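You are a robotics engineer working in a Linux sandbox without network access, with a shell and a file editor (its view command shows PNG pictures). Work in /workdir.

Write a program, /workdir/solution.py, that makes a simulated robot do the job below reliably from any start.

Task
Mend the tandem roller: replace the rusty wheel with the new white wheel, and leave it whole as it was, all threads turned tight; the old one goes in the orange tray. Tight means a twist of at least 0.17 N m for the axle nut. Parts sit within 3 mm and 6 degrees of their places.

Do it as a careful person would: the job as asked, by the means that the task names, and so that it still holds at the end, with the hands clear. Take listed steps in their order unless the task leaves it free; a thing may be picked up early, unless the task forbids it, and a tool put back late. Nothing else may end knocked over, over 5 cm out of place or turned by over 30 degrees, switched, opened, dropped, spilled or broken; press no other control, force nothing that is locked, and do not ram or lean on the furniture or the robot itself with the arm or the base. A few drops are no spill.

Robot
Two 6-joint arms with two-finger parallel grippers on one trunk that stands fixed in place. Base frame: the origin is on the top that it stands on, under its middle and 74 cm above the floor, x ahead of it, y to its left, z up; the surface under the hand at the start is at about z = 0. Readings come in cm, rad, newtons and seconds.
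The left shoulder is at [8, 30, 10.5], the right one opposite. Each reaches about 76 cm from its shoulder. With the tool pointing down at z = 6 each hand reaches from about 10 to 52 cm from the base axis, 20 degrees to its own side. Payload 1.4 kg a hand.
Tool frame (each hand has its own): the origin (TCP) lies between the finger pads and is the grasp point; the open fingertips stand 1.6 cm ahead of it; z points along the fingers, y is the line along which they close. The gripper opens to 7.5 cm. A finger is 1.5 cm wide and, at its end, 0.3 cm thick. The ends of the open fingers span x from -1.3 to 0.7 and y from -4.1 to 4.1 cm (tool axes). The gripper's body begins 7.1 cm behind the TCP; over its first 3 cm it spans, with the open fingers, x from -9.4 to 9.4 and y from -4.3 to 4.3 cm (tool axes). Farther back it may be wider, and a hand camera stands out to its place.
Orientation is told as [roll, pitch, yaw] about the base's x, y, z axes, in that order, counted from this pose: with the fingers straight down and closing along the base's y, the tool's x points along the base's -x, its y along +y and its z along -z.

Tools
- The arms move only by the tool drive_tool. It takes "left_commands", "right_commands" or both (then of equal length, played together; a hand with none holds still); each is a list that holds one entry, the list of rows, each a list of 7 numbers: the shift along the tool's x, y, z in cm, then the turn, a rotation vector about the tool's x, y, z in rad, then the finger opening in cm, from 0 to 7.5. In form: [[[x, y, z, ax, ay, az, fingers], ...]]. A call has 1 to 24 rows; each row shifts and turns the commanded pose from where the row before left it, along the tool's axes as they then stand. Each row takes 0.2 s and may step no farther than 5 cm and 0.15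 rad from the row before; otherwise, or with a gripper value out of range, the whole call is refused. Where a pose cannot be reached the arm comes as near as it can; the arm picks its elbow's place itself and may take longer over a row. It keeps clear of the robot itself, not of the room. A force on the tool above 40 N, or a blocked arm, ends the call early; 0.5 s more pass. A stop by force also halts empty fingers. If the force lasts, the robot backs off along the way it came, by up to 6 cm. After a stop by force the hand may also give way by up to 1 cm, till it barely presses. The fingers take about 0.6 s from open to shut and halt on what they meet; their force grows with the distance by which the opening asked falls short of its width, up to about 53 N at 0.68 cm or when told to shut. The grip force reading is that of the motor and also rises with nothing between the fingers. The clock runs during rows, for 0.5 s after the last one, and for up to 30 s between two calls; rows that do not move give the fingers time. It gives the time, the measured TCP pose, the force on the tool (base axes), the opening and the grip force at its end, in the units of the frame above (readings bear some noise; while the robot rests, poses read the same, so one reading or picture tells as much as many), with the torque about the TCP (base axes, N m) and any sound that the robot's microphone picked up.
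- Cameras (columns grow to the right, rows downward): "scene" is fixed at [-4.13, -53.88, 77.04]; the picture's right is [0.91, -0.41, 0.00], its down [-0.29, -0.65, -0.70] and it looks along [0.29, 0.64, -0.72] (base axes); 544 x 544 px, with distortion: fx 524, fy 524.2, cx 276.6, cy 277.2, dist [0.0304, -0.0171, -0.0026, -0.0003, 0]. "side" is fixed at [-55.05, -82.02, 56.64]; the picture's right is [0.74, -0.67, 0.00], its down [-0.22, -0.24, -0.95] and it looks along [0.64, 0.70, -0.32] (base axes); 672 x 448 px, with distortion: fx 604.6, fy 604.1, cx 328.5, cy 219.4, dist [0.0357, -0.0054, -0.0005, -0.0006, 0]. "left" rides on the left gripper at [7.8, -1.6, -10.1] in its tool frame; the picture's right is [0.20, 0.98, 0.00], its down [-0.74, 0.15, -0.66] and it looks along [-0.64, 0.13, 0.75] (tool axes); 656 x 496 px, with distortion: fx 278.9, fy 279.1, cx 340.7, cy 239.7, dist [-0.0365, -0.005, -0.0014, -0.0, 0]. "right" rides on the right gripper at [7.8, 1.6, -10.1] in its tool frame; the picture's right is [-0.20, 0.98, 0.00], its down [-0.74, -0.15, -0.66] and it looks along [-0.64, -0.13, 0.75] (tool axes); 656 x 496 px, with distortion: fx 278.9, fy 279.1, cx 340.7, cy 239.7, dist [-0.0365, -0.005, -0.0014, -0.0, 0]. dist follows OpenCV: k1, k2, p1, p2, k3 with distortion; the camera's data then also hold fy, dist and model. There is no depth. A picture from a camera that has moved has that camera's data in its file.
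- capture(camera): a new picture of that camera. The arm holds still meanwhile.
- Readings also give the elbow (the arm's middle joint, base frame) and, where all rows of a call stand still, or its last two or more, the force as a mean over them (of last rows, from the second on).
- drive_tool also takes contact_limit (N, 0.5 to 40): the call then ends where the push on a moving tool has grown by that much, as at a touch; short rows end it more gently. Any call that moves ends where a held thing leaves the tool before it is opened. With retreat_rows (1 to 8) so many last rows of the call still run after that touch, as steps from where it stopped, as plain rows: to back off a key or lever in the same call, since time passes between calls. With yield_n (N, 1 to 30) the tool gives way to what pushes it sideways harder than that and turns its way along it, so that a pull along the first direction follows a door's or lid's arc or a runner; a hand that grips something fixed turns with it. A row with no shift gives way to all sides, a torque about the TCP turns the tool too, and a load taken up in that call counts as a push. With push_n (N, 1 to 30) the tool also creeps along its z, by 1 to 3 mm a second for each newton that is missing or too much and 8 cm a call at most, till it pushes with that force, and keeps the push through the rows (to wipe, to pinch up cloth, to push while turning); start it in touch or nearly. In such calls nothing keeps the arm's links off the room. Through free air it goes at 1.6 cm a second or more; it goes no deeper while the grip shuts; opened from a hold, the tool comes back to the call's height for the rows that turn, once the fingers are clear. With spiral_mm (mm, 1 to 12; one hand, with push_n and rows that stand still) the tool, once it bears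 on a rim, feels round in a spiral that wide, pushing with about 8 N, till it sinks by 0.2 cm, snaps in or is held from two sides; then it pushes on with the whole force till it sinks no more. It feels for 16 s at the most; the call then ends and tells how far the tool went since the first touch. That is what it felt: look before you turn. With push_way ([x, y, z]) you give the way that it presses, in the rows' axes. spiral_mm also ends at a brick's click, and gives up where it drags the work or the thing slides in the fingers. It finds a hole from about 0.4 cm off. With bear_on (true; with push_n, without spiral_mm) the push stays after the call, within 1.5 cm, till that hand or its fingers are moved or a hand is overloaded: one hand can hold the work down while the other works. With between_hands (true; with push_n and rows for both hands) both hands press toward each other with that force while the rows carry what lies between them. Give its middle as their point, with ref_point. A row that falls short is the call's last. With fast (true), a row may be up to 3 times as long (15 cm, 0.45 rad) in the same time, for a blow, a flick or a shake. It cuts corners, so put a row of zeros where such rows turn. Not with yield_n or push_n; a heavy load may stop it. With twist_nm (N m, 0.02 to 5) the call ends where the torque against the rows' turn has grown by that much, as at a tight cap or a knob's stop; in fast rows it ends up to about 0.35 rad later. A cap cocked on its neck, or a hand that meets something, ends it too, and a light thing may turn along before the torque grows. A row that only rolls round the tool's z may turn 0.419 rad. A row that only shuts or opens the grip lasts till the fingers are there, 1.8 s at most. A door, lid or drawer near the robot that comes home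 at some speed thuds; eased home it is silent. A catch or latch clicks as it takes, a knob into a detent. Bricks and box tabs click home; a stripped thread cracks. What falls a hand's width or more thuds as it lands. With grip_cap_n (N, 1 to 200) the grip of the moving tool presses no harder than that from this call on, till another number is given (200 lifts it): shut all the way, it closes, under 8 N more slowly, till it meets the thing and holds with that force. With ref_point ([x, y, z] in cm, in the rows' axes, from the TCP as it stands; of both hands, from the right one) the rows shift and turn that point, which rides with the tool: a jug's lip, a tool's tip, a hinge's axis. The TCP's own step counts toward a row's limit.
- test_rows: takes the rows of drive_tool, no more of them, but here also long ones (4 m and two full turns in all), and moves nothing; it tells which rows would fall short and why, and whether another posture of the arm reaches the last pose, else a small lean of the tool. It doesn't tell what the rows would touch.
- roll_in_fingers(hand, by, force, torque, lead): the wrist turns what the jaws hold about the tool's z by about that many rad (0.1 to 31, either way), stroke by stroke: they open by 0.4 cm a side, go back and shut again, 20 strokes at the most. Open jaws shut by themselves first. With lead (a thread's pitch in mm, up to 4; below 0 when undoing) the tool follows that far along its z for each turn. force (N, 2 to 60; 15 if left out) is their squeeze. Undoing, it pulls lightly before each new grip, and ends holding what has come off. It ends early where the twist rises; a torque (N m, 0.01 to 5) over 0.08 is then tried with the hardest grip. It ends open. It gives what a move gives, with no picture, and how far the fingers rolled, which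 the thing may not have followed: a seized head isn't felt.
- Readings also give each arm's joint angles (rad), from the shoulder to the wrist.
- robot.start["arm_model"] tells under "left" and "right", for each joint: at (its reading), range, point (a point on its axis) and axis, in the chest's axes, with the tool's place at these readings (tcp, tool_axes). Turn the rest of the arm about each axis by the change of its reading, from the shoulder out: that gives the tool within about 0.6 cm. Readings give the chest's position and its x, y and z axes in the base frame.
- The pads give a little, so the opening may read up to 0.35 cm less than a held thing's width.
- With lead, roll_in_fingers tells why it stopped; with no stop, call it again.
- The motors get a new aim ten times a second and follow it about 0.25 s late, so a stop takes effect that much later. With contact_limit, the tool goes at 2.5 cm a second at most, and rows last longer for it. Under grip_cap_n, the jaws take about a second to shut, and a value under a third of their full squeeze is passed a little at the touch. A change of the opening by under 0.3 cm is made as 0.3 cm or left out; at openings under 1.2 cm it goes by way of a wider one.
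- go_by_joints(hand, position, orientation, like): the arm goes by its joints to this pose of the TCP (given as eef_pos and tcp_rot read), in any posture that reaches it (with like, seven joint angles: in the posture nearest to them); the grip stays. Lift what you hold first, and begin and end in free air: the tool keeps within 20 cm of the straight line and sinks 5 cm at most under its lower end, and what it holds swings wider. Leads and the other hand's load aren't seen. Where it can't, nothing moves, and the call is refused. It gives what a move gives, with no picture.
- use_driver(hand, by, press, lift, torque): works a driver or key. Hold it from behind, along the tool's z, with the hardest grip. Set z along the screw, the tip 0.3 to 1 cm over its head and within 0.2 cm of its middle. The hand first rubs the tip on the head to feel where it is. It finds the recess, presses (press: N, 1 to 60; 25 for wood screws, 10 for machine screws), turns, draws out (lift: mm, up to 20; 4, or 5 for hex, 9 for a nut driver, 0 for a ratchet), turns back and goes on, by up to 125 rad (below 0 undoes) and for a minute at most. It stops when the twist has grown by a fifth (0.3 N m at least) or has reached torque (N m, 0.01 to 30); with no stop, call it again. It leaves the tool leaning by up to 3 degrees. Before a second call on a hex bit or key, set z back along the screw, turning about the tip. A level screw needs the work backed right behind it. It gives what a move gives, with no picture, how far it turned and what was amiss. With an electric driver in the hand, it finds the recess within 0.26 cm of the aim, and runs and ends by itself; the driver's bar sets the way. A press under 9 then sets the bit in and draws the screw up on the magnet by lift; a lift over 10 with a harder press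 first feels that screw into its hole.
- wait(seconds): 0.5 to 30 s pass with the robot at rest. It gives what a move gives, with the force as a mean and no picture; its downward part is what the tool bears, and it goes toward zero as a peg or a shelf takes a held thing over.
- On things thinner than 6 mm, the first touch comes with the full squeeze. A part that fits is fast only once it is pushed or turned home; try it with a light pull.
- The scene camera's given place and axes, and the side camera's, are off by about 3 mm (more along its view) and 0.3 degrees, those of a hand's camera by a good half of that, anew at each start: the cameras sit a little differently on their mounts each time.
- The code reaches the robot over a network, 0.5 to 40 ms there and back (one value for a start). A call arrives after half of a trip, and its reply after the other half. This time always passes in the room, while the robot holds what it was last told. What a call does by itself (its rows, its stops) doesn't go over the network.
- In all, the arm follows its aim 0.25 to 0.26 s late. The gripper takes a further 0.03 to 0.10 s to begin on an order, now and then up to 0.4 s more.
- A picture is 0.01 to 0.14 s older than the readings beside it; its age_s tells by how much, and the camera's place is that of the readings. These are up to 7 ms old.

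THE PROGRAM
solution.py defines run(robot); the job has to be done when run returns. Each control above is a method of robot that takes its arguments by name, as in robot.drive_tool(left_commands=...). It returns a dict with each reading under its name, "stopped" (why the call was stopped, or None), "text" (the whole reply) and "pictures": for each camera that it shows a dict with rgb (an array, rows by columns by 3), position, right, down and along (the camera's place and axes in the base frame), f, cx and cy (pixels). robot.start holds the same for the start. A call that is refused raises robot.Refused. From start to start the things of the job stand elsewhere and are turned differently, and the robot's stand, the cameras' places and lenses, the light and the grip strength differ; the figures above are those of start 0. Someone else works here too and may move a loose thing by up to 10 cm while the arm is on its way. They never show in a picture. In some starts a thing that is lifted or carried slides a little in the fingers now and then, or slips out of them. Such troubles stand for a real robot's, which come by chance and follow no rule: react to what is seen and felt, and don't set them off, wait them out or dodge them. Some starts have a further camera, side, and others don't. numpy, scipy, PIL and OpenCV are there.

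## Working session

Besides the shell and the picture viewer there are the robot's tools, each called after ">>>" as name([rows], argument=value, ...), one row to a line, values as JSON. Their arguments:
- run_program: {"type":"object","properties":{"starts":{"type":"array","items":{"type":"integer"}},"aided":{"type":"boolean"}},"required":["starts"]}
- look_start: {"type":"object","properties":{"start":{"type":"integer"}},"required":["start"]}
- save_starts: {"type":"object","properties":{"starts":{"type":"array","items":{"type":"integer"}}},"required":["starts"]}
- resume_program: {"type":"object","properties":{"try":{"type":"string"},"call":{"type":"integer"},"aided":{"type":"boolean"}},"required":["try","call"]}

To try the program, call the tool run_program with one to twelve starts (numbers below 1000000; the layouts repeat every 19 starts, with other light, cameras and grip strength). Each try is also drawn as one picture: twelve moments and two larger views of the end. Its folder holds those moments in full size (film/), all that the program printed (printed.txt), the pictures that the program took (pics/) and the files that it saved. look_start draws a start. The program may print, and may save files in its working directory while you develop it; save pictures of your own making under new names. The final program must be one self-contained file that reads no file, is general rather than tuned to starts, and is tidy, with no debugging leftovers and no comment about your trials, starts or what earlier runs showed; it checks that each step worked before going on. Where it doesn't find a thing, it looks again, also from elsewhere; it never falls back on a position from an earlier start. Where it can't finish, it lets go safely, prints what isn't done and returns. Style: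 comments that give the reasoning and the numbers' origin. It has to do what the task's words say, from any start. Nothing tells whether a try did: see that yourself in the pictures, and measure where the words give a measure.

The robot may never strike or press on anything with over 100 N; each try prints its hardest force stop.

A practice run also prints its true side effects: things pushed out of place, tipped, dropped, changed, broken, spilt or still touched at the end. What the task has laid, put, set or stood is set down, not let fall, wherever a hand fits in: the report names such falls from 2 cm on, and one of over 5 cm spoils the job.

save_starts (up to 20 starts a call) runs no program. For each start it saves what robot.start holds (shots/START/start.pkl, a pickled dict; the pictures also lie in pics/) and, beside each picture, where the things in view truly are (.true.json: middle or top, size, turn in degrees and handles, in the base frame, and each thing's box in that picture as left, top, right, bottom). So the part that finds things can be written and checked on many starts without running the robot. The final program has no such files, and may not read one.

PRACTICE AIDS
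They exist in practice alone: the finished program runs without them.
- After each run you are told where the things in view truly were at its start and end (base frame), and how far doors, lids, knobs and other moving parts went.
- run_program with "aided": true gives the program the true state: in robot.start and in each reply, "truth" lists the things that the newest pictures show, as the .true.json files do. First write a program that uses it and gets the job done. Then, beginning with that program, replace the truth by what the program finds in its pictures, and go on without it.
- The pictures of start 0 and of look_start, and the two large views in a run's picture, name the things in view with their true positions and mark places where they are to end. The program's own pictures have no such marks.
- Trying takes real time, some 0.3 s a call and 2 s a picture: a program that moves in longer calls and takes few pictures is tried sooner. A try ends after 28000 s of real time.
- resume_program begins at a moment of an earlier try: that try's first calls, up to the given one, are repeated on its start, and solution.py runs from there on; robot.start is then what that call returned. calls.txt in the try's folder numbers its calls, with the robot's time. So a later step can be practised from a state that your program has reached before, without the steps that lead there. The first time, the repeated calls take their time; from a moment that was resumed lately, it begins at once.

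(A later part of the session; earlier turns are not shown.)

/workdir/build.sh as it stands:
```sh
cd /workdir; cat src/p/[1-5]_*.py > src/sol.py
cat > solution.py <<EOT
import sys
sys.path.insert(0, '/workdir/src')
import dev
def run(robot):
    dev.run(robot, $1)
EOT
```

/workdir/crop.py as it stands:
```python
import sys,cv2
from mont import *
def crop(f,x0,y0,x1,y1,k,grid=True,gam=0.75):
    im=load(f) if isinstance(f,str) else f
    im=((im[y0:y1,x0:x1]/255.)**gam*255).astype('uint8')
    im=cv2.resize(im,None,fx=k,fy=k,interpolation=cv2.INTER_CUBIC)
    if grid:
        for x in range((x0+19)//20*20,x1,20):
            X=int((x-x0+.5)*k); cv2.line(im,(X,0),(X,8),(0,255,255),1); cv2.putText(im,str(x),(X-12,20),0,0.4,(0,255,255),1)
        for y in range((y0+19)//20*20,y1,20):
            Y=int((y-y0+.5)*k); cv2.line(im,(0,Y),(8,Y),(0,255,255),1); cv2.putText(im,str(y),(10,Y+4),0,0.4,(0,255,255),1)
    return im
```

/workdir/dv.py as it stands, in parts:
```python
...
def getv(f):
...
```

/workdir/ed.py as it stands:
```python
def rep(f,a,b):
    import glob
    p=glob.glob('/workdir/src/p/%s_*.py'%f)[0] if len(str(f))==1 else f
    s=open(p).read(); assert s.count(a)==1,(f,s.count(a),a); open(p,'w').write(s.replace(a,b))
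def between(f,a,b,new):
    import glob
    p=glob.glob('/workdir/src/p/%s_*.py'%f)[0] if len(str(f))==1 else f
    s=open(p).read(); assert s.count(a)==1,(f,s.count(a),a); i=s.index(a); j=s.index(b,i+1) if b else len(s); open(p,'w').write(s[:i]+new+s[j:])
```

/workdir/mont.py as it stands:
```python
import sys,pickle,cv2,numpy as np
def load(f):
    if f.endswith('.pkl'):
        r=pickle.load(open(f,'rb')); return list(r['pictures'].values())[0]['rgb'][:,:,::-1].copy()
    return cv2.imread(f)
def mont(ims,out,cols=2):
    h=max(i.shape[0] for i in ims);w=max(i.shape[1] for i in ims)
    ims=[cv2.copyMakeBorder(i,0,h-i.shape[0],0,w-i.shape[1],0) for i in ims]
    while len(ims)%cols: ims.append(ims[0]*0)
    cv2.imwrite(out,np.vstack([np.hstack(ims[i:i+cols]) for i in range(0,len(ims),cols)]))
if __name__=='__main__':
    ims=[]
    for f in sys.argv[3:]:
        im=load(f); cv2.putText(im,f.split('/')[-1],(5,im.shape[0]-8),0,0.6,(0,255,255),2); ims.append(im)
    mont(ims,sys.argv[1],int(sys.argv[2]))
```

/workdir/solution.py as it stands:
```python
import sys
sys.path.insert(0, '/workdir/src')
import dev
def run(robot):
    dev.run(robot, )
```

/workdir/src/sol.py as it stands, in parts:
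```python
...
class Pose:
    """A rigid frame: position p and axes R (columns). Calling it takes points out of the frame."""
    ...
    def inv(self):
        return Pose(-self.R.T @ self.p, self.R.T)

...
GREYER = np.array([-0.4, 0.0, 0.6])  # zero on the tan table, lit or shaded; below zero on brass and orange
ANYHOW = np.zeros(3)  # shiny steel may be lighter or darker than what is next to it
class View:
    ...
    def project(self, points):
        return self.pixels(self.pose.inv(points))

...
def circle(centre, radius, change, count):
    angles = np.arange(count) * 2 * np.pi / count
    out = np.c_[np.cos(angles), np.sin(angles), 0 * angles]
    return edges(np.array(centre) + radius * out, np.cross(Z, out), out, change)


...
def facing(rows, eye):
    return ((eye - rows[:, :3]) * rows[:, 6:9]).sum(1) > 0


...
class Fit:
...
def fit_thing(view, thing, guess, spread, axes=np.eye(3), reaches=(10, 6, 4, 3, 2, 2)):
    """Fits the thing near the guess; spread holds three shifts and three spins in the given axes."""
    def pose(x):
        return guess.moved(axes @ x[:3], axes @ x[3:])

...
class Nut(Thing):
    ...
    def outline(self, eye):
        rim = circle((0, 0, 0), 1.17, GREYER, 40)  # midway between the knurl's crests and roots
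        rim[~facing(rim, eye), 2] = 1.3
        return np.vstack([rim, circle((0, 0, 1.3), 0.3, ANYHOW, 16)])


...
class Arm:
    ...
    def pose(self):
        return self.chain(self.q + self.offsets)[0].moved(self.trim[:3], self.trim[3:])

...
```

View /workdir/tmp/a.png

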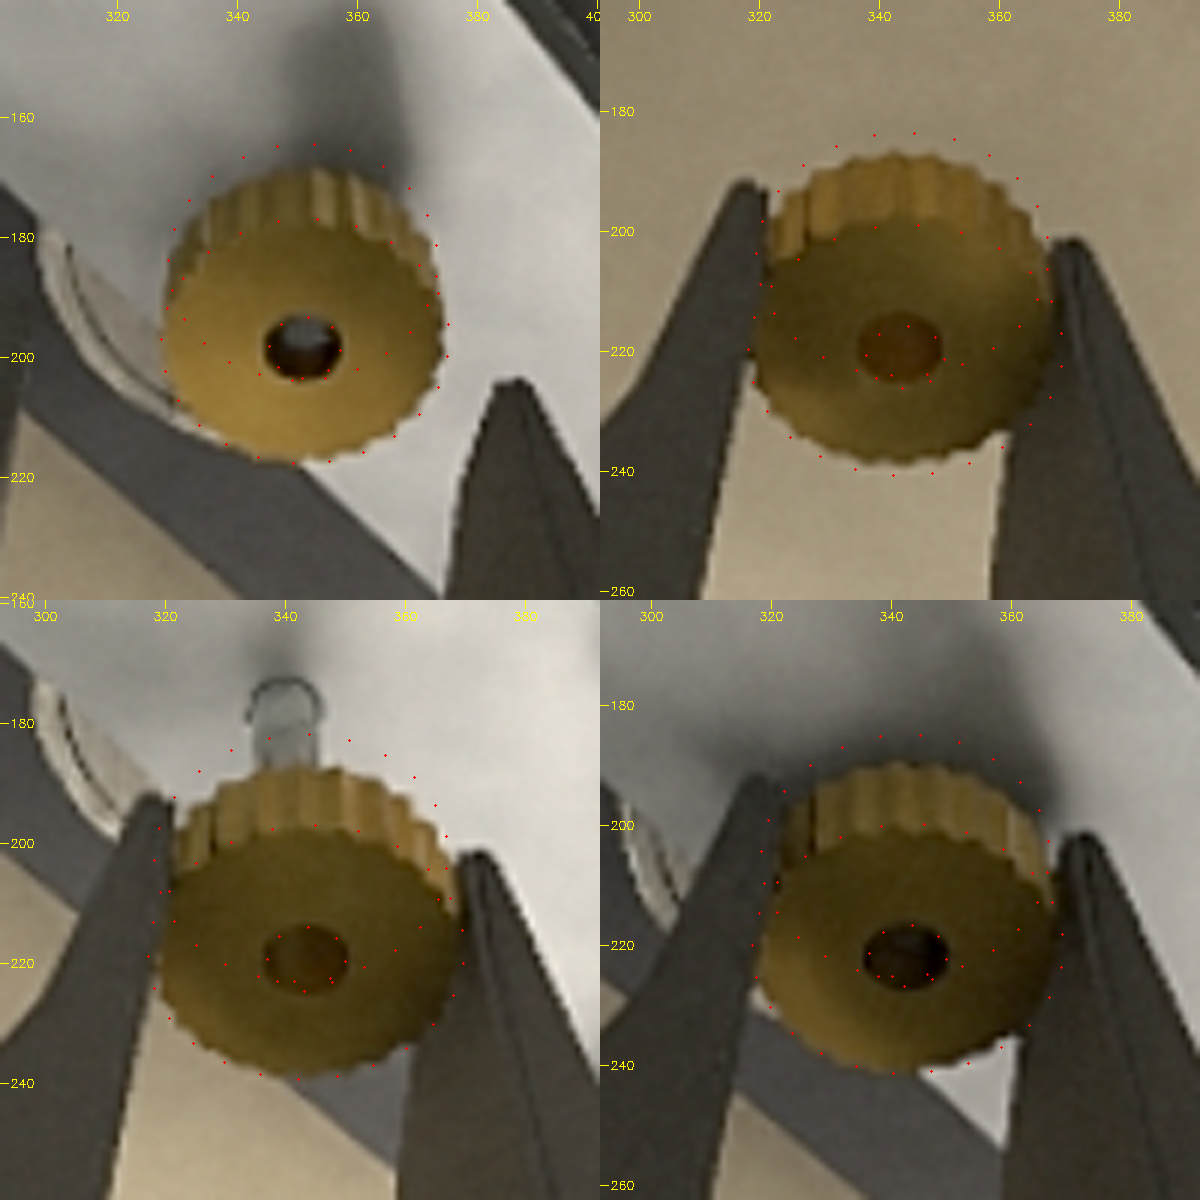

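```bash
cd /workdir && cat > tmp/n3.py <<'E'
import sys; sys.path.insert(0,'/workdir')
from dv import *
import sol
class N(Nut):
    def __init__(s,zb,r,h): s.zb,s.r,s.h=zb,r,h
    def outline(s,eye):
        rim=circle((0,0,s.zb),s.r,GREYER,40); rim[~facing(rim,eye),2]=1.3
        return np.vstack([rim,circle((0,0,1.3),s.h,ANYHOW,16)])
fs=[('007_start0/001_a',3.6),('007_start0/002_b',3.6),('007_start0/003_b',3.6),('007_start0/004_c',3.6),('009_start0/001_a',3.6),('009_start0/002_b',3.6),('013_start0/006_end',3.6),('012_start0/005_end',3.6),('011_start0/004_d',4.2),('011_start0/005_e',4.2)]
for f,z in fs:
    v=getv('runs/'+f+'.pkl'); v.free=v.whole
    for side in (1,-1):
        if side<0 and z>4: continue
        g=v.O*Pose((0,3.6*side,z)); n=N(.35,1.17,.33)
        fit=fit_thing(v,n,g,(.2,.2,.001,.001,.001,.001))
        goal,miss,found,rows,normal=fit.dbg
        eye=fit.pose.inv(v.pose.p)
        # sensitivities
        def sens(d): return ((v.project(fit.pose(rows[:,:3]+.01*d))-v.project(fit.pose(rows[:,:3])))*normal).sum(1)/.01
        bot=rows[:,2]<1; hole=np.hypot(rows[:,0],rows[:,1])<.5
        A=np.stack([sens(X),sens(Y),sens(Z)*bot,sens(rows[:,6:9])*~hole,sens(rows[:,6:9])*hole],1)
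        ok=found&(abs(miss)<1.5)
        x=np.linalg.lstsq(A[ok],-miss[ok],rcond=None)[0]
        print(f,side,fit.count,round(fit.share,2),fit.x[:2]+x[:2],np.array([.35,1.17,.33])+x[2:])
E
python3 tmp/n3.py
```

```text
007_start0/001_a 1 56 1.0 [-0.01 -0.02] [0.39 1.17 0.33]
007_start0/001_a -1 34 0.61 [-0.01 -0.03] [0.4  1.15 0.3 ]
007_start0/002_b 1 54 0.96 [ 0.02 -0.01] [0.39 1.17 0.33]
007_start0/002_b -1 44 0.79 [ 0.01 -0.05] [0.37 1.15 0.3 ]
007_start0/003_b 1 51 0.91 [ 0.02 -0.01] [0.41 1.17 0.33]
007_start0/003_b -1 28 0.5 [ 0.02 -0.06] [0.37 1.16 0.31]
007_start0/004_c 1 44 0.79 [ 0.03 -0.02] [0.32 1.15 0.33]
007_start0/004_c -1 45 0.8 [ 0.03 -0.06] [0.38 1.17 0.31]
009_start0/001_a 1 51 0.91 [-0.03  0.01] [0.39 1.16 0.32]
009_start0/001_a -1 44 0.79 [-0.05  0.01] [0.37 1.15 0.3 ]
009_start0/002_b 1 52 0.93 [-0.01  0.02] [0.42 1.17 0.32]
009_start0/002_b -1 19 0.34 [-0.07  0.05] [0.49 1.24 0.45]
013_start0/006_end 1 50 0.89 [-0.02 -0.01] [0.33 1.16 0.31]
013_start0/006_end -1 8 0.14 [ 0.38 -0.07] [0.71 1.62 0.33]
012_start0/005_end 1 56 1.0 [ 0.01 -0.01] [0.4  1.16 0.32]
012_start0/005_end -1 56 1.0 [ 0.01 -0.04] [0.41 1.17 0.32]
011_start0/004_d 1 52 0.93 [0.01 0.03] [0.36 1.16 0.33]
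011_start0/005_e 1 50 0.89 [0.02 0.02] [0.36 1.16 0.33]
```

```bash
cd /workdir && python3 - <<'E'
from ed import *
rep(3,'''        rim = circle((0, 0, 0), 1.17, GREYER, 40)  # midway between the knurl's crests and roots
        rim[~facing(rim, eye), 2] = 1.3
        return np.vstack([rim, circle((0, 0, 1.3), 0.3, ANYHOW, 16)])''','''        """The knurl, midway between its crests and roots, stands on a narrow collar 0.4 cm high."""
        rim = circle((0, 0, 0.39), 1.165, GREYER, 40)
        rim[~facing(rim, eye), 2] = 1.3
        return np.vstack([rim, circle((0, 0, 1.3), 0.325, ANYHOW, 16)])''')
E
sh build.sh ""
```

```text
(no output)
```

>>> run_program(starts=[0,1,3], aided=true)

```text
start 0: the program ran to its end; ended at 395 s after 176 calls; force stops 3, the hardest at 56 N; side effects: tandem leaflet is still touched; picture: runs/014_start0/film.png
truly, at the start (base frame, cm): white wheel middle [32.8, 4.6, 2.4], turned -90.0 degrees; white wheel middle [18.0, 23.2, 0.8], turned -49.0 degrees; side plate middle [33.5, 1.0, 4.1], turned -90.0 degrees; axle nut middle [32.8, 4.6, 4.2], turned -90.0 degrees; axle nut middle [32.8, -2.6, 4.2], turned -90.0 degrees; rusty wheel middle [32.8, -2.6, 2.4], turned -90.0 degrees; orange tray top [32.8, -22.5, 0.4], turned -90.0 degrees; orange tray middle [32.8, -22.5, 1.5], turned -90.0 degrees; plate gasket middle [35.8, -43.5, 2.0], turned 0.0 degrees; parts board middle [33.8, -46.5, 0.9], turned -90.0 degrees; plate nut middle [22.0, -40.7, 1.5], turned -90.0 degrees; backplate middle [35.8, -50.7, 2.1], turned 0.0 degrees; plate nut middle [22.0, -46.3, 1.5], turned -90.0 degrees; thumb turn middle [22.0, -52.1, 1.9], turned -90.0 degrees; leaflet middle [59.7, 1.9, 13.3], turned -90.0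 degrees; door offcut middle [37.8, -69.0, 3.2], turned -90.0 degrees
truly, at the end (base frame, cm): white wheel middle [32.8, 4.6, 2.4], turned -90.0 degrees; white wheel middle [18.0, 23.2, 0.8], turned -49.0 degrees; side plate middle [33.6, 0.9, 4.1], turned -90.0 degrees; axle nut middle [24.2, 4.4, 0.7], turned -35.0 degrees; axle nut middle [24.0, -7.7, 0.7], turned -17.0 degrees; rusty wheel middle [32.8, -2.6, 2.4], turned -90.0 degrees; orange tray top [32.8, -22.5, 0.4], turned -90.0 degrees; leaflet middle [62.1, -15.2, 14.3], turned -90.0 degrees; orange tray middle [32.8, -22.5, 1.5], turned -90.0 degrees; plate gasket middle [35.8, -43.5, 2.0], turned 0.0 degrees; parts board middle [33.8, -46.5, 0.9], turned -90.0 degrees; backplate middle [35.8, -50.7, 2.1], turned 0.0 degrees; plate nut middle [22.0, -40.7, 1.5], turned -90.0 degrees; plate nut middle [22.0, -46.3, 1.5], turned -90.0 degrees; thumb turn middle [22.0, -52.1, 1.9], turned -90.0 degrees; leaflet middle [58.9, -69.0, 13.3], turned -90.0 degrees
Trying again: the right hand stopped in row 10 (right hand): the force on the tool passed its limit at 40 N (the readings are from after the stop); the commanded pose is now the measured one.
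While setting down: the right hand stopped in row 5 (right hand): the force on the tool passed its limit at 42 N (the readings are from after the stop); the commanded pose is now the measured one
Trying again: the right hand stopped in row 20 (right hand): the force on the tool passed its limit at 56 N (the readings are from after the stop); the commanded pose is now the measured one.
Trying again: the right hand stopped in row 13 (right hand): the arm was blocked (hand on something outside); the commanded pose is now the measured one.
FAILED lift the side plate off Refused('row 1 steps farther than a row can; nothing moved')

start 1: the program ran to its end; ended at 979 s after 508 calls; force stops 0; side effects: none; picture: runs/014_start1/film.png
truly, at the start (base frame, cm): white wheel middle [37.8, 9.6, 2.4], turned -90.0 degrees; white wheel middle [26.7, 9.3, 0.8], turned -147.0 degrees; side plate middle [38.5, 6.0, 4.1], turned -90.0 degrees; axle nut middle [37.8, 9.6, 4.2], turned -90.0 degrees; axle nut middle [37.8, 2.4, 4.2], turned -90.0 degrees; rusty wheel middle [37.8, 2.4, 2.4], turned -90.0 degrees; orange tray top [37.8, -17.5, 0.4], turned -90.0 degrees; plate gasket middle [40.8, -38.5, 2.0], turned 0.0 degrees; orange tray middle [37.8, -17.5, 1.5], turned -90.0 degrees; parts board middle [38.8, -41.5, 0.9], turned -90.0 degrees; plate nut middle [27.0, -35.7, 1.5], turned -90.0 degrees; backplate middle [40.8, -45.7, 2.1], turned 0.0 degrees; plate nut middle [27.0, -41.3, 1.5], turned -90.0 degrees; thumb turn middle [27.0, -47.1, 1.9], turned -90.0 degrees; leaflet middle [61.5, -1.4, 13.3], turned -91.0 degrees; door offcut middle [42.8, -64.0, 3.2], turned -90.0 degrees
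truly, at the end (base frame, cm): white wheel middle [37.8, 9.6, 2.4], turned -90.0 degrees; white wheel middle [26.7, 9.3, 0.8], turned -147.0 degrees; side plate middle [22.3, -5.4, 0.8], turned -90.0 degrees; axle nut middle [29.0, 3.6, 0.7], turned -37.0 degrees; axle nut middle [28.3, -2.2, 0.7], turned 165.0 degrees; rusty wheel middle [37.8, 2.4, 2.4], turned -90.0 degrees; orange tray middle [37.8, -17.5, 1.5], turned -90.0 degrees; leaflet middle [61.5, -1.4, 13.3], turned -91.0 degrees; plate gasket middle [40.8, -38.5, 2.0], turned 0.0 degrees
Trying again: the rusty wheel is not to be found.
Trying again: the rusty wheel is not to be found.
Trying again: the rusty wheel is not to be found.
Trying again: the rusty wheel is not to be found.
Trying again: the rusty wheel is not to be found.
FAILED put the rusty wheel in the tray Trouble('the rusty wheel is not to be found')

start 3: the program ran to its end; ended at 480 s after 295 calls; force stops 0; side effects: none; picture: runs/014_start3/film.png
truly, at the start (base frame, cm): white wheel middle [32.8, 4.6, 2.4], turned -90.0 degrees; white wheel middle [13.1, 2.0, 0.8], turned 92.0 degrees; side plate middle [33.5, 1.0, 4.1], turned -90.0 degrees; axle nut middle [32.8, 4.6, 4.2], turned -90.0 degrees; axle nut middle [32.8, -2.6, 4.2], turned -90.0 degrees; rusty wheel middle [32.8, -2.6, 2.4], turned -90.0 degrees; orange tray top [32.8, -22.5, 0.4], turned -90.0 degrees; orange tray middle [32.8, -22.5, 1.5], turned -90.0 degrees; plate gasket middle [35.8, -43.5, 2.0], turned 0.0 degrees; parts board middle [33.8, -46.5, 0.9], turned -90.0 degrees; backplate middle [35.8, -50.7, 2.1], turned 0.0 degrees; leaflet middle [54.3, 7.4, 13.3], turned -85.0 degrees; door offcut middle [37.8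, -69.0, 3.2], turned -90.0 degrees; leaflet middle [58.9, -69.0, 13.3], turned -90.0 degrees
truly, at the end (base frame, cm): white wheel middle [32.8, 4.6, 2.4], turned -90.0 degrees; white wheel middle [13.1, 2.0, 0.8], turned 92.0 degrees; side plate middle [22.2, 19.0, 0.8], turned -91.0 degrees; axle nut middle [23.2, 5.7, 0.7], turned -35.0 degrees; axle nut middle [23.0, -2.5, 0.7], turned -139.0 degrees; rusty wheel middle [32.8, -2.6, 2.4], turned -90.0 degrees; orange tray top [32.8, -22.5, 0.4], turned -90.0 degrees; leaflet middle [54.3, 7.4, 13.3], turned -85.0 degrees; orange tray middle [32.8, -22.5, 1.5], turned -90.0 degrees; plate gasket middle [35.8, -43.5, 2.0], turned 0.0 degrees
Trying again: the rusty wheel is not to be found.
Trying again: the rusty wheel is not to be found.
Trying again: the rusty wheel is not to be found.
Trying again: the rusty wheel is not to be found.
Trying again: the rusty wheel is not to be found.
FAILED put the rusty wheel in the tray Trouble('the rusty wheel is not to be found')
```

```bash
cd /workdir; cut -c1-220 runs/014_start0/log.txt | head -150
```

```text
[0 0s] === STEP 0 find the roller real 0s
[1 0s] overview scene
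[1 0s] === STEP 1 take the first nut off real 3s
[2 0s] go left [-1.12  1.24 10.  ] -48 tilt 0
[4 5s] look left 134 0.94 corr [-0.14 -0.65 -0.17] [-1.  -1.  -1.1] at [-1.42  0.47  9.92] yaw -49 tilt 1.6 w 7.51
[4 5s] go left [0.   3.6  5.55] -161 tilt 0
[6 11s] look left 142 0.93 corr [-0.16 -0.21  0.02] [-0.1  0.3 -0.2] at [-0.34  3.58  6.52] yaw -161 tilt 1.4 w 3.81
[6 11s]    height axle nut 55 0.98 [0.02 3.56 3.66] tilt 0.2 yaw 0.4  true [0.  3.6 3.6] tilt 0 yaw -90.0
[7 12s]    travel [0.   3.6  6.52] -> [-0.16  3.62  6.21] yaw -162 tilt 0.8 w 3.81 g 0.0 F [2.8, -4.3, 1.5] T 0.06
[8 13s]    travel [0.   3.6  5.55] -> [-0.13  3.65  5.5 ] yaw -161 tilt 0.4 w 3.81 g 0.1 F [3.2, -3.7, 0.8] T -0.09
[9 17s]    roll 235 [0.04 3.51 5.41] yaw 73 tilt 0.5 w 2.24 g 44.4 F [3.6, -3.0, 1.5] T -0.06 true [0.  3.6 3.7] tilt 0 yaw 145.0
[10 22s]    roll -234 [0.12 3.71 5.29] yaw -161 tilt 0.6 w 3.84 g 0.2 F [3.4, -3.7, 0.7] T 0.06 true [0.  3.6 3.7] tilt 0 yaw 145.0
[12 23s]    settle 0.84 calls 2
[13 28s]    roll 235 [-0.05  3.32  5.42] yaw 72 tilt 0.7 w 2.24 g 44.1 F [3.3, -1.9, 1.2] T -0.07 true [0.  3.6 3.7] tilt 0 yaw 20.0
[14 32s]    roll -234 [0.06 3.99 5.29] yaw -161 tilt 1.1 w 3.77 g 0.1 F [4.2, -3.5, 0.3] T 0.03 true [0.  3.6 3.7] tilt 0 yaw 21.0
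[16 34s]    settle 0.58 calls 2
[17 34s] look left 132 0.88 corr [ 0.06  0.02 -0.02] [ 0.2 -0.1 -0.1] at [0.17 3.52 5.52] yaw -161 tilt 0.3 w 3.77
[17 34s]    height axle nut 52 0.93 [0.03 3.54 3.79] tilt 0.3 yaw -0.0  true [0.  3.6 3.7] tilt 0 yaw 21.0
[18 39s]    roll 235 [-0.05  3.29  5.51] yaw 72 tilt 0.3 w 2.28 g 49.0 F [3.2, -2.2, 0.8] T -0.14 true [0.  3.6 3.8] tilt 0 yaw -105.0
[19 43s]    roll -233 [0.03 3.67 5.45] yaw -161 tilt 0.7 w 3.77 g 0.0 F [3.1, -4.9, 0.6] T 0.04 true [0.  3.6 3.8] tilt 0 yaw -105.0
[21 45s]    settle 0.44 calls 2
[22 49s]    roll 235 [0.01 3.38 5.57] yaw 74 tilt 0.3 w 2.28 g 47.4 F [3.1, -1.3, 1.1] T -0.08 true [0.  3.6 3.9] tilt 0 yaw 128.0
[23 54s]    roll -235 [-0.11  3.63  5.62] yaw -160 tilt 0.4 w 3.77 g 0.1 F [3.0, -3.8, 0.8] T 0.02 true [0.  3.6 3.9] tilt 0 yaw 128.0
[24 58s]    roll 235 [0.11 3.53 5.59] yaw 73 tilt 0.2 w 2.24 g 45.8 F [3.9, -2.0, 0.8] T -0.05 true [0.  3.6 3.9] tilt 0 yaw 0.0
[25 63s]    roll -234 [-0.06  3.73  5.58] yaw -161 tilt 0.5 w 3.84 g 0.1 F [1.8, -3.8, 0.3] T 0.05 true [0.  3.6 3.9] tilt 0 yaw 1.0
[26 64s]    settle 0.78 calls 1
[27 64s] look left 132 0.89 corr [0.12 0.12 0.01] [0.  0.  0.2] at [0.13 3.53 5.85] yaw -160 tilt 0.1 w 3.84
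[27 64s]    height axle nut 53 0.95 [0.04 3.54 4.01] tilt 0.3 yaw -0.0  true [0.  3.6 3.9] tilt 0 yaw 1.0
[28 69s]    roll 235 [0.09 3.47 5.98] yaw 74 tilt 0.5 w 2.24 g 43.0 F [0.4, -0.1, -7.0] T -0.08 true [0.  3.6 4. ] tilt 0 yaw -124.0
[29 74s]    roll -235 [0.14 3.71 5.75] yaw -161 tilt 0.4 w 3.84 g 0.1 F [2.5, -3.6, 0.3] T 0.04 true [0.  3.6 4. ] tilt 0 yaw -124.0
[30 79s]    roll 235 [0.1  3.58 5.8 ] yaw 74 tilt 0.7 w 2.24 g 43.3 F [0.5, 0.5, -6.8] T -0.09 true [0.  3.6 4.1] tilt 0 yaw 113.0
[31 84s]    roll -235 [-0.06  3.71  5.89] yaw -161 tilt 0.3 w 3.84 g 0.1 F [3.2, -3.7, 0.5] T 0.02 true [0.  3.6 4.1] tilt 0 yaw 113.0
[32 89s]    roll 235 [0.18 3.7  5.86] yaw 73 tilt 0.8 w 2.28 g 43.6 F [0.7, 0.2, -6.4] T -0.03 true [0.  3.6 4.1] tilt 0 yaw -11.0
[33 94s]    roll -235 [0.06 3.73 5.97] yaw -161 tilt 0.1 w 3.77 g 0.0 F [3.1, -4.9, -0.1] T 0.07 true [0.  3.6 4.1] tilt 0 yaw -11.0
[34 94s] look left 138 0.93 corr [-0.15 -0.14 -0.03] [-0.1  0.  -0.1] at [-0.1   3.59  5.95] yaw -161 tilt 0.1 w 3.77
[34 94s]    height axle nut 50 0.89 [0.03 3.55 4.18] tilt 0.2 yaw -0.0  true [0.  3.6 4.1] tilt 0 yaw -11.0
[35 99s]    roll 235 [0.05 3.54 5.92] yaw 73 tilt 0.4 w 2.28 g 48.2 F [-1.0, 0.5, -8.6] T -0.09 true [0.  3.6 4.2] tilt 0 yaw -136.0
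[36 104s]    roll -234 [0.02 3.67 6.06] yaw -161 tilt 0.1 w 3.77 g 0.1 F [1.9, -4.1, 0.9] T 0.05 true [0.  3.6 4.2] tilt 0 yaw -136.0
[37 109s]    roll 235 [0.05 3.27 6.85] yaw 74 tilt 0.8 w 2.28 g 46.5 F [0.2, 0.2, -3.2] T 0.01 true [0.1 3.5 5. ] tilt 1 yaw 99.0
[38 109s] overview scene
[39 109s] look left 73 1.0 corr [0.   0.16 0.03] [0.1 0.  0.3] at [0.05 3.44 6.88] yaw 74 tilt 0.6 w 2.28
[39 109s] spot axle nut [-8.77  3.33  0.  ]
[39 109s] go left [-8.93  3.6   1.81] -60 tilt 0
[42 116s] look left 75 0.87 corr [-0.02  0.06 -0.01] [-0.2 -0.2  0.1] at [-9.03  3.82  2.28] yaw -60 tilt 0.3 w 2.28
[42 116s]    held axle nut 51 0.91 [-8.98  3.74  0.44] tilt 0.4 yaw -60.0 [-0.08 -0.01  1.84] x [ 0.23 -0.01  0.03 -0.   -0.   -0.  ] true [-8.9  3.8  0.4] tilt 0 yaw -35.0
[43 117s]    travel [-8.81  3.4   1.64] -> [-8.74  3.52  1.86] yaw -60 tilt 0.4 w 2.28 g 47.5 F [-3.0, 4.2, 0.1] T -0.03
[45 119s]    jaws 3.8 [-8.7   3.53  1.88] yaw -60 tilt 0.5 w 3.77 g 0.0 F [1.5, -2.5, 0.4] T 0.05
[46 120s]    travel [-8.7   3.53  3.53] -> [-8.56  3.36  3.64] yaw -60 tilt 1.0 w 3.77 g 0.1 F [-0.9, -0.2, -1.9] T 0.0
[47 120s] look left 85 0.9 corr [-0.09 -0.08 -0.03] [ 0.  -0.1 -0.3] at [-8.65  3.28  3.6 ] yaw -60 tilt 1.1 w 3.77
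[47 120s]    seen axle nut 56 1.0 [-8.78  3.42  0.09] tilt 0.2 yaw -59.6 1.0 true [-8.6  3.4  0. ] tilt 0 yaw -35.0
[47 120s] === STEP 2 take the second nut off real 248s
[48 120s] go right [-1.83 -2.07 10.  ] 49 tilt 0
[48 120s] go left [ 7.16 28.69 11.39] 0 tilt 1
[51 128s] look right 148 0.98 corr [ 0.51 -1.08 -0.06] [-2.4  0.1  2.6] at [-1.45 -2.92 10.01] yaw 52 tilt 2.5 w 7.51
[51 128s] go right [ 0.   -3.6   5.55] -72 tilt 0
[54 136s] look right 76 1.0 corr [ 0.05 -0.07 -0.05] [-0.3  0.3  0.3] at [-0.15 -3.68  7.14] yaw -71 tilt 0.5 w 3.81
[54 136s]    height axle nut 55 0.98 [-0.04 -3.63  3.59] tilt 0.2 yaw 0.4  true [ 0.  -3.6  3.6] tilt 0 yaw -90.0
[55 137s]    travel [ 0.   -3.6   5.55] -> [ 0.08 -3.64  5.74] yaw -72 tilt 0.2 w 3.81 g 0.1 F [0.2, 0.1, 0.9] T 0.05
[58 139s]    settle 0.9 calls 3
[59 144s]    roll 235 [ 0.05 -3.66  5.93] yaw 161 tilt 0.5 w 2.21 g 44.0 F [1.3, 3.2, 0.9] T -0.03 true [ 0.  -3.6  3.7] tilt 0 yaw 145.0
[60 148s]    roll -233 [ 0.05 -3.68  5.52] yaw -72 tilt 0.1 w 3.81 g 0.1 F [4.4, 1.5, 0.6] T 0.06 true [ 0.  -3.6  3.7] tilt 0 yaw 145.0
[61 153s]    roll 235 [-0.   -3.64  5.74] yaw 162 tilt 0.6 w 2.24 g 43.6 F [1.4, 3.2, 2.0] T -0.09 true [ 0.  -3.6  3.7] tilt 0 yaw 22.0
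[62 157s]    roll -234 [ 0.07 -3.72  5.55] yaw -72 tilt 0.1 w 3.84 g 0.0 F [2.2, 2.1, 0.6] T 0.01 true [ 0.  -3.6  3.7] tilt 0 yaw 22.0
[63 157s] look right 71 1.0 corr [ 0.05  0.   -0.06] [-0.   0.1 -0. ] at [ 0.12 -3.72  5.48] yaw -72 tilt 0.1 w 3.84
[63 157s]    height axle nut 54 0.96 [-0.03 -3.62  3.74] tilt 0.2 yaw 0.0  true [ 0.  -3.6  3.7] tilt 0 yaw 22.0
[64 162s]    roll 235 [ 0.01 -3.63  5.69] yaw 162 tilt 0.6 w 2.28 g 42.8 F [0.3, 3.3, 1.1] T -0.09 true [ 0.  -3.6  3.8] tilt 0 yaw -103.0
[65 167s]    roll -234 [ 0.06 -3.71  5.66] yaw -72 tilt 0.2 w 3.77 g 0.0 F [2.6, 2.1, 0.5] T 0.02 true [ 0.  -3.6  3.8] tilt 0 yaw -102.0
[66 171s]    roll 235 [ 0.03 -3.62  5.86] yaw 161 tilt 0.2 w 2.28 g 48.1 F [1.5, 3.7, 1.6] T -0.07 true [ 0.  -3.6  3.9] tilt 0 yaw 132.0
[67 176s]    roll -234 [ 0.13 -3.81  5.72] yaw -72 tilt 0.1 w 3.77 g 0.1 F [5.2, 2.4, 0.7] T 0.03 true [ 0.  -3.6  3.9] tilt 0 yaw 132.0
[68 180s]    roll 235 [-0.1  -3.59  5.91] yaw 161 tilt 0.5 w 2.28 g 47.4 F [2.8, 3.9, 0.7] T -0.06 true [ 0.  -3.6  3.9] tilt 0 yaw 5.0
[69 185s]    roll -233 [-0.01 -3.57  5.73] yaw -72 tilt 0.1 w 3.77 g 0.0 F [4.3, 3.2, 0.5] T 0.04 true [ 0.  -3.6  3.9] tilt 0 yaw 6.0
[70 185s] look right 71 1.0 corr [ 0.01 -0.   -0.01] [-0.1  0.1 -0.1] at [ 0.   -3.58  5.72] yaw -72 tilt 0.2 w 3.77
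[70 185s]    height axle nut 56 1.0 [-0.04 -3.62  3.93] tilt 0.2 yaw 0.0  true [ 0.  -3.6  3.9] tilt 0 yaw 6.0
[71 189s]    roll 235 [ 0.17 -3.69  5.94] yaw 161 tilt 0.5 w 2.24 g 45.9 F [1.4, 3.4, 1.6] T -0.06 true [ 0.  -3.6  4. ] tilt 0 yaw -122.0
[72 194s]    roll -233 [ 0.02 -3.66  5.7 ] yaw -72 tilt 0.3 w 3.84 g 0.1 F [4.4, 1.9, 0.8] T 0.02 true [ 0.  -3.6  4. ] tilt 0 yaw -121.0
[73 199s]    roll 235 [ 0.08 -3.68  5.96] yaw 161 tilt 0.6 w 2.21 g 52.7 F [-1.1, -0.4, -6.8] T -0.08 true [ 0.  -3.6  4.1] tilt 0 yaw 114.0
[74 204s]    roll -234 [ 0.06 -3.73  5.88] yaw -72 tilt 0.1 w 3.81 g 0.1 F [4.7, 2.6, 0.9] T 0.06 true [ 0.  -3.6  4.1] tilt 0 yaw 114.0
[75 208s]    roll 235 [ 0.02 -3.69  6.18] yaw 161 tilt 0.5 w 2.24 g 43.8 F [-1.4, -1.8, -5.5] T -0.06 true [ 0.  -3.6  4.1] tilt 0 yaw -10.0
[76 213s]    roll -233 [ 0.02 -3.64  5.96] yaw -72 tilt 0.1 w 3.84 g 0.0 F [3.7, 2.9, 0.5] T 0.03 true [ 0.  -3.6  4.1] tilt 0 yaw -9.0
[77 213s] look right 71 1.0 corr [-0.02  0.02 -0.02] [-0.1  0.2  0.1] at [-0.   -3.62  5.93] yaw -72 tilt 0.2 w 3.84
[77 213s]    height axle nut 54 0.96 [-0.02 -3.61  4.11] tilt 0.1 yaw 0.0  true [ 0.  -3.6  4.1] tilt 0 yaw -9.0
[78 218s]    roll 235 [ 0.1  -3.74  6.18] yaw 162 tilt 0.6 w 2.28 g 43.6 F [-1.4, -0.7, -6.2] T -0.09 true [ 0.  -3.6  4.2] tilt 0 yaw -134.0
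[79 223s]    roll -234 [-0.03 -3.61  5.92] yaw -72 tilt 0.1 w 3.77 g 0.0 F [4.2, 1.8, 1.1] T 0.07 true [ 0.  -3.6  4.2] tilt 0 yaw -134.0
[80 228s]    roll 235 [ 0.22 -3.64  6.64] yaw 162 tilt 0.3 w 2.28 g 47.5 F [-0.6, 0.7, -3.2] T -0.05 true [ 0.1 -3.5  4.7] tilt 0 yaw 100.0
[81 228s] overview scene
[82 228s] look right 127 0.81 corr [-0.04  0.23 -0.02] [-0.1  0.1  0.1] at [ 0.19 -3.4   6.61] yaw 162 tilt 0.3 w 2.28
[82 228s] spot axle nut [-8.85 -8.67  0.  ]
[82 228s] go right [-9.02 -8.84  1.75] 45 tilt 0
[83 229s]    travel [ 0.19 -3.4   6.9 ] -> [ 0.31 -3.39  6.88] yaw 162 tilt 0.3 w 2.28 g 47.9 F [-0.2, -0.1, -2.1] T -0.02
[85 234s] look right 39 0.87 corr [-0.07 -0.22  0.02] [-0.2 -0.1 -0.1] at [-9.08 -8.96  2.28] yaw 45 tilt 0.4 w 2.28
[85 234s]    held axle nut 50 0.89 [-9.04 -8.91  0.45] tilt 0.9 yaw 44.6 [-0.08  0.01  1.83] x [ 0.15  0.01  0.08 -0.    0.01  0.  ] true [-9.  -8.9  0.4] tilt 0 yaw -17.0
[86 236s]    travel [-8.91 -8.75  1.63] -> [-9.   -8.62  1.73] yaw 45 tilt 0.5 w 2.28 g 47.9 F [0.2, -0.7, 4.3] T -0.05
[88 237s]    jaws 3.8 [-8.97 -8.62  1.78] yaw 45 tilt 0.4 w 3.77 g 0.1 F [-0.2, -0.6, -0.8] T 0.05
[89 238s]    travel [-8.97 -8.62  3.41] -> [-8.72 -8.34  3.66] yaw 45 tilt 1.3 w 3.77 g 0.0 F [1.3, -0.4, -2.9] T 0.03
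[90 238s] look right 49 0.89 corr [ 0.02 -0.08  0.04] [ 0.1 -0.1 -0.3] at [-8.7  -8.42  3.7 ] yaw 44 tilt 1.5 w 3.77
[90 238s]    seen axle nut 56 1.0 [-8.89 -8.66  0.05] tilt 0.3 yaw 44.8 1.0 true [-8.8 -8.7  0. ] tilt 0 yaw -17.0
[90 238s] === STEP 3 lift the side plate off real 481s
[90 238s] go right [2.65 0.   5.45] 90 tilt 0
[92 242s] look right 76 1.0 corr [0.01 0.15 0.08] [ 0.6 -0.1  0.3] at [2.84 0.12 7.55] yaw 90 tilt 1.2 w 2.07
[92 242s]    seen side plate 104 0.85 [ 0.03 -0.08  3.42] tilt 0.5 yaw 0.1 0.98 true [0.  0.  3.3] tilt 0 yaw -90.0
[93 243s]    travel [ 2.68 -0.09  7.55] -> [2.73 0.09 7.87] yaw 90 tilt 0.7 w 2.07 g 0.1 F [-4.5, -5.7, -2.3] T -0.05
[94 244s]    travel [ 2.68 -0.09  5.57] -> [ 2.73 -0.15  5.55] yaw 90 tilt 0.2 w 2.07 g 0.1 F [-0.5, 2.0, 2.5] T -0.06
[95 245s]    jaws 0 [ 2.71 -0.18  5.49] yaw 90 tilt 0.3 w 0.34 g 53.4 F [-2.6, -1.2, 2.5] T -0.05
[96 245s] overview scene
[97 245s] look right 67 1.0 corr [-0.02  0.02 -0.01] [0.1 0.  0. ] at [ 2.69 -0.16  5.48] yaw 90 tilt 0.3 w 0.34
[97 245s] spot side plate [-16.3   -1.13   0.  ]
[97 245s] go right [-13.65  -1.22   2.07] 90 tilt 0
[98 247s]    travel [ 2.69 -0.16  7.21] -> [ 2.8  -0.07  7.02] yaw 90 tilt 0.3 w 0.34 g 52.4 F [-4.7, -5.6, -3.0] T -0.05
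[100 250s] look right 4 0.07 NOFIX [0. 0. 0.] [0. 0. 0.] at [0.19 0.69 6.95] yaw 88 tilt 29.3 w 0.37
[100 250s]    held side plate 57 0.62 [-1.28  0.99  4.14] tilt 29.8 yaw 3.3 [-0.03  2.64  1.78] x [ 0.07 -0.01 -0.28  0.   -0.04 -0.01] true [-0.4 -0.1  3.3] tilt 27 yaw -90.0
[101 252s] !! ['stops so far: 1, the hardest at 40 N', 'stopped in row 10 (right hand): the force on the tool passed its limit at 40 N (the readings are from after the stop); the commanded pose is now the measured one']
[101 252s] PRINT Trying again: the right hand stopped in row 10 (right hand): the force on the tool passed its limit at 40 N (the readings are from after the stop); the commanded pose is now the measured one.
[101 252s] RECOVER right side plate
[102 252s] overview scene
[103 252s] look right 40 0.89 corr [0.34 0.02 0.07] [-0.  -0.6  0.2] at [1.31 0.16 7.34] yaw 89 tilt 31.0 w 0.37
[103 252s] spot side plate [-16.3   -1.13   0.  ]
[103 252s] go right [-13.66  -1.12   1.78] 90 tilt 2
[104 254s] !! ['stops so far: 1, the hardest at 40 N']
[104 254s]    travel [1.31 0.16 9.22] -> [1.49 0.08 7.55] yaw 89 tilt 30.0 w 0.37 g 52.7 F [6.7, -6.2, -14.1] T 0.23
[105 255s] !! ['stops so far: 1, the hardest at 40 N']
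[105 255s]    travel [1.49 0.08 9.17] -> [1.52 0.02 7.62] yaw 89 tilt 28.3 w 0.34 g 53.2 F [6.9, -6.3, -18.2] T 0.32
[106 258s] !! ['stops so far: 1, the hardest at 40 N']
[107 259s] !! ['stops so far: 2, the hardest at 42 N', 'stopped in row 5 (right hand): the force on the tool passed its limit at 42 N (the readings are from after the stop); the commanded pose is now the measured one']
[107 259s] PRINT While setting down: the right hand stopped in row 5 (right hand): the force on the tool passed its limit at 42 N (the readings are from after the stop); the commanded pose is now the measured one
[108 260s] !! ['stops so far: 2, the hardest at 42 N']
[109 261s] !! ['stops so far: 2, the hardest at 42 N']
[109 261s]    jaws 2.1 [0.62 0.85 7.28] yaw 89 tilt 30.1 w 2.07 g 0.0 F [-0.1, 0.4, 0.2] T 0.05
[110 262s] !! ['stops so far: 2, the hardest at 42 N']
[110 262s]    travel [0.62 0.85 8.11] -> [0.33 1.13 7.93] yaw 89 tilt 30.0 w 2.07 g 0.0 F [0.1, 0.6, -1.6] T 0.0
[110 262s] go left [2.45 0.46 3.65] -88 tilt 0
[110 262s] go right [  6.85 -30.28  12.15] 0 tilt 1
[111 267s] !! ['stops so far: 2, the hardest at 42 N']
[112 268s] !! ['stops so far: 2, the hardest at 42 N']
[113 273s] !! ['stops so far: 2, the hardest at 42 N']
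[114 273s] look left 74 0.99 corr [ 0.23  0.07 -0.  ] [-0.2 -0.1  0.2] at [2.78 0.25 5.91] yaw -88 tilt 1.7 w 2.07
[114 273s]    NOT side plate 63 0.59 [-0.36  0.38  1.49] tilt 0.2 yaw -0.2 0.85 true [ 0.  -0.1  3.3] tilt 0 yaw -91.0
[114 273s]    seen side plate 69 0.65 [-0.37 -0.6   1.46] tilt 0.2 yaw -0.2 0.85 true [ 0.  -0.1  3.3] tilt 0 yaw -91.0
[114 273s] go right [ 2.28 -0.62  3.61] 90 tilt 0
[114 273s] go left [ 7.16 28.69 11.39] 0 tilt 1
[115 278s] !! ['stops so far: 2, the hardest at 42 N']
[116 282s] !! ['stops so far: 2, the hardest at 42 N']
[117 282s] look right 71 1.0 corr [-0.19 -0.11 -0.11] [-0.1  0.4 -0.5] at [1.79 0.26 5.9 ] yaw 90 tilt 1.4 w 2.07
[117 282s]    NOT side plate 61 0.53 [-0.36 -0.57  1.33] tilt 0.1 yaw -0.1 0.98 true [-0.1 -0.1  3.3] tilt 0 yaw -90.0
[117 282s]    NOT side plate 64 0.55 [-0.35  1.39  1.34] tilt 0.1 yaw -0.0 0.98 true [-0.1 -0.1  3.3] tilt 0 yaw -90.0
[117 282s]    NOT side plate 17 0.23 [ 0.39 -8.4   1.34] tilt 0.5 yaw 6.2 1.0 true [-0.1 -0.1  3.3] tilt 0 yaw -90.0
[117 282s]    NOT side plate 63 0.46 [19.11 -0.45 -0.05] tilt 0.3 yaw 0.1 1.0 true [-0.1 -0.1  3.3] tilt 0 yaw -90.0
[117 282s]    NOT side plate 25 0.22 [25.36 11.41  0.02] tilt 0.8 yaw -90.3 0.9 true [-0.1 -0.1  3.3] tilt 0 yaw -90.0
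[118 282s] overview scene
[118 282s] go right [ 24.43 -20.04   2.1 ] 0 tilt 14
[119 289s] !! ['stops so far: 3, the hardest at 56 N', 'stopped in row 20 (right hand): the force on the tool passed its limit at 56 N (the readings are from after the stop); the commanded pose is now the measured one']
```

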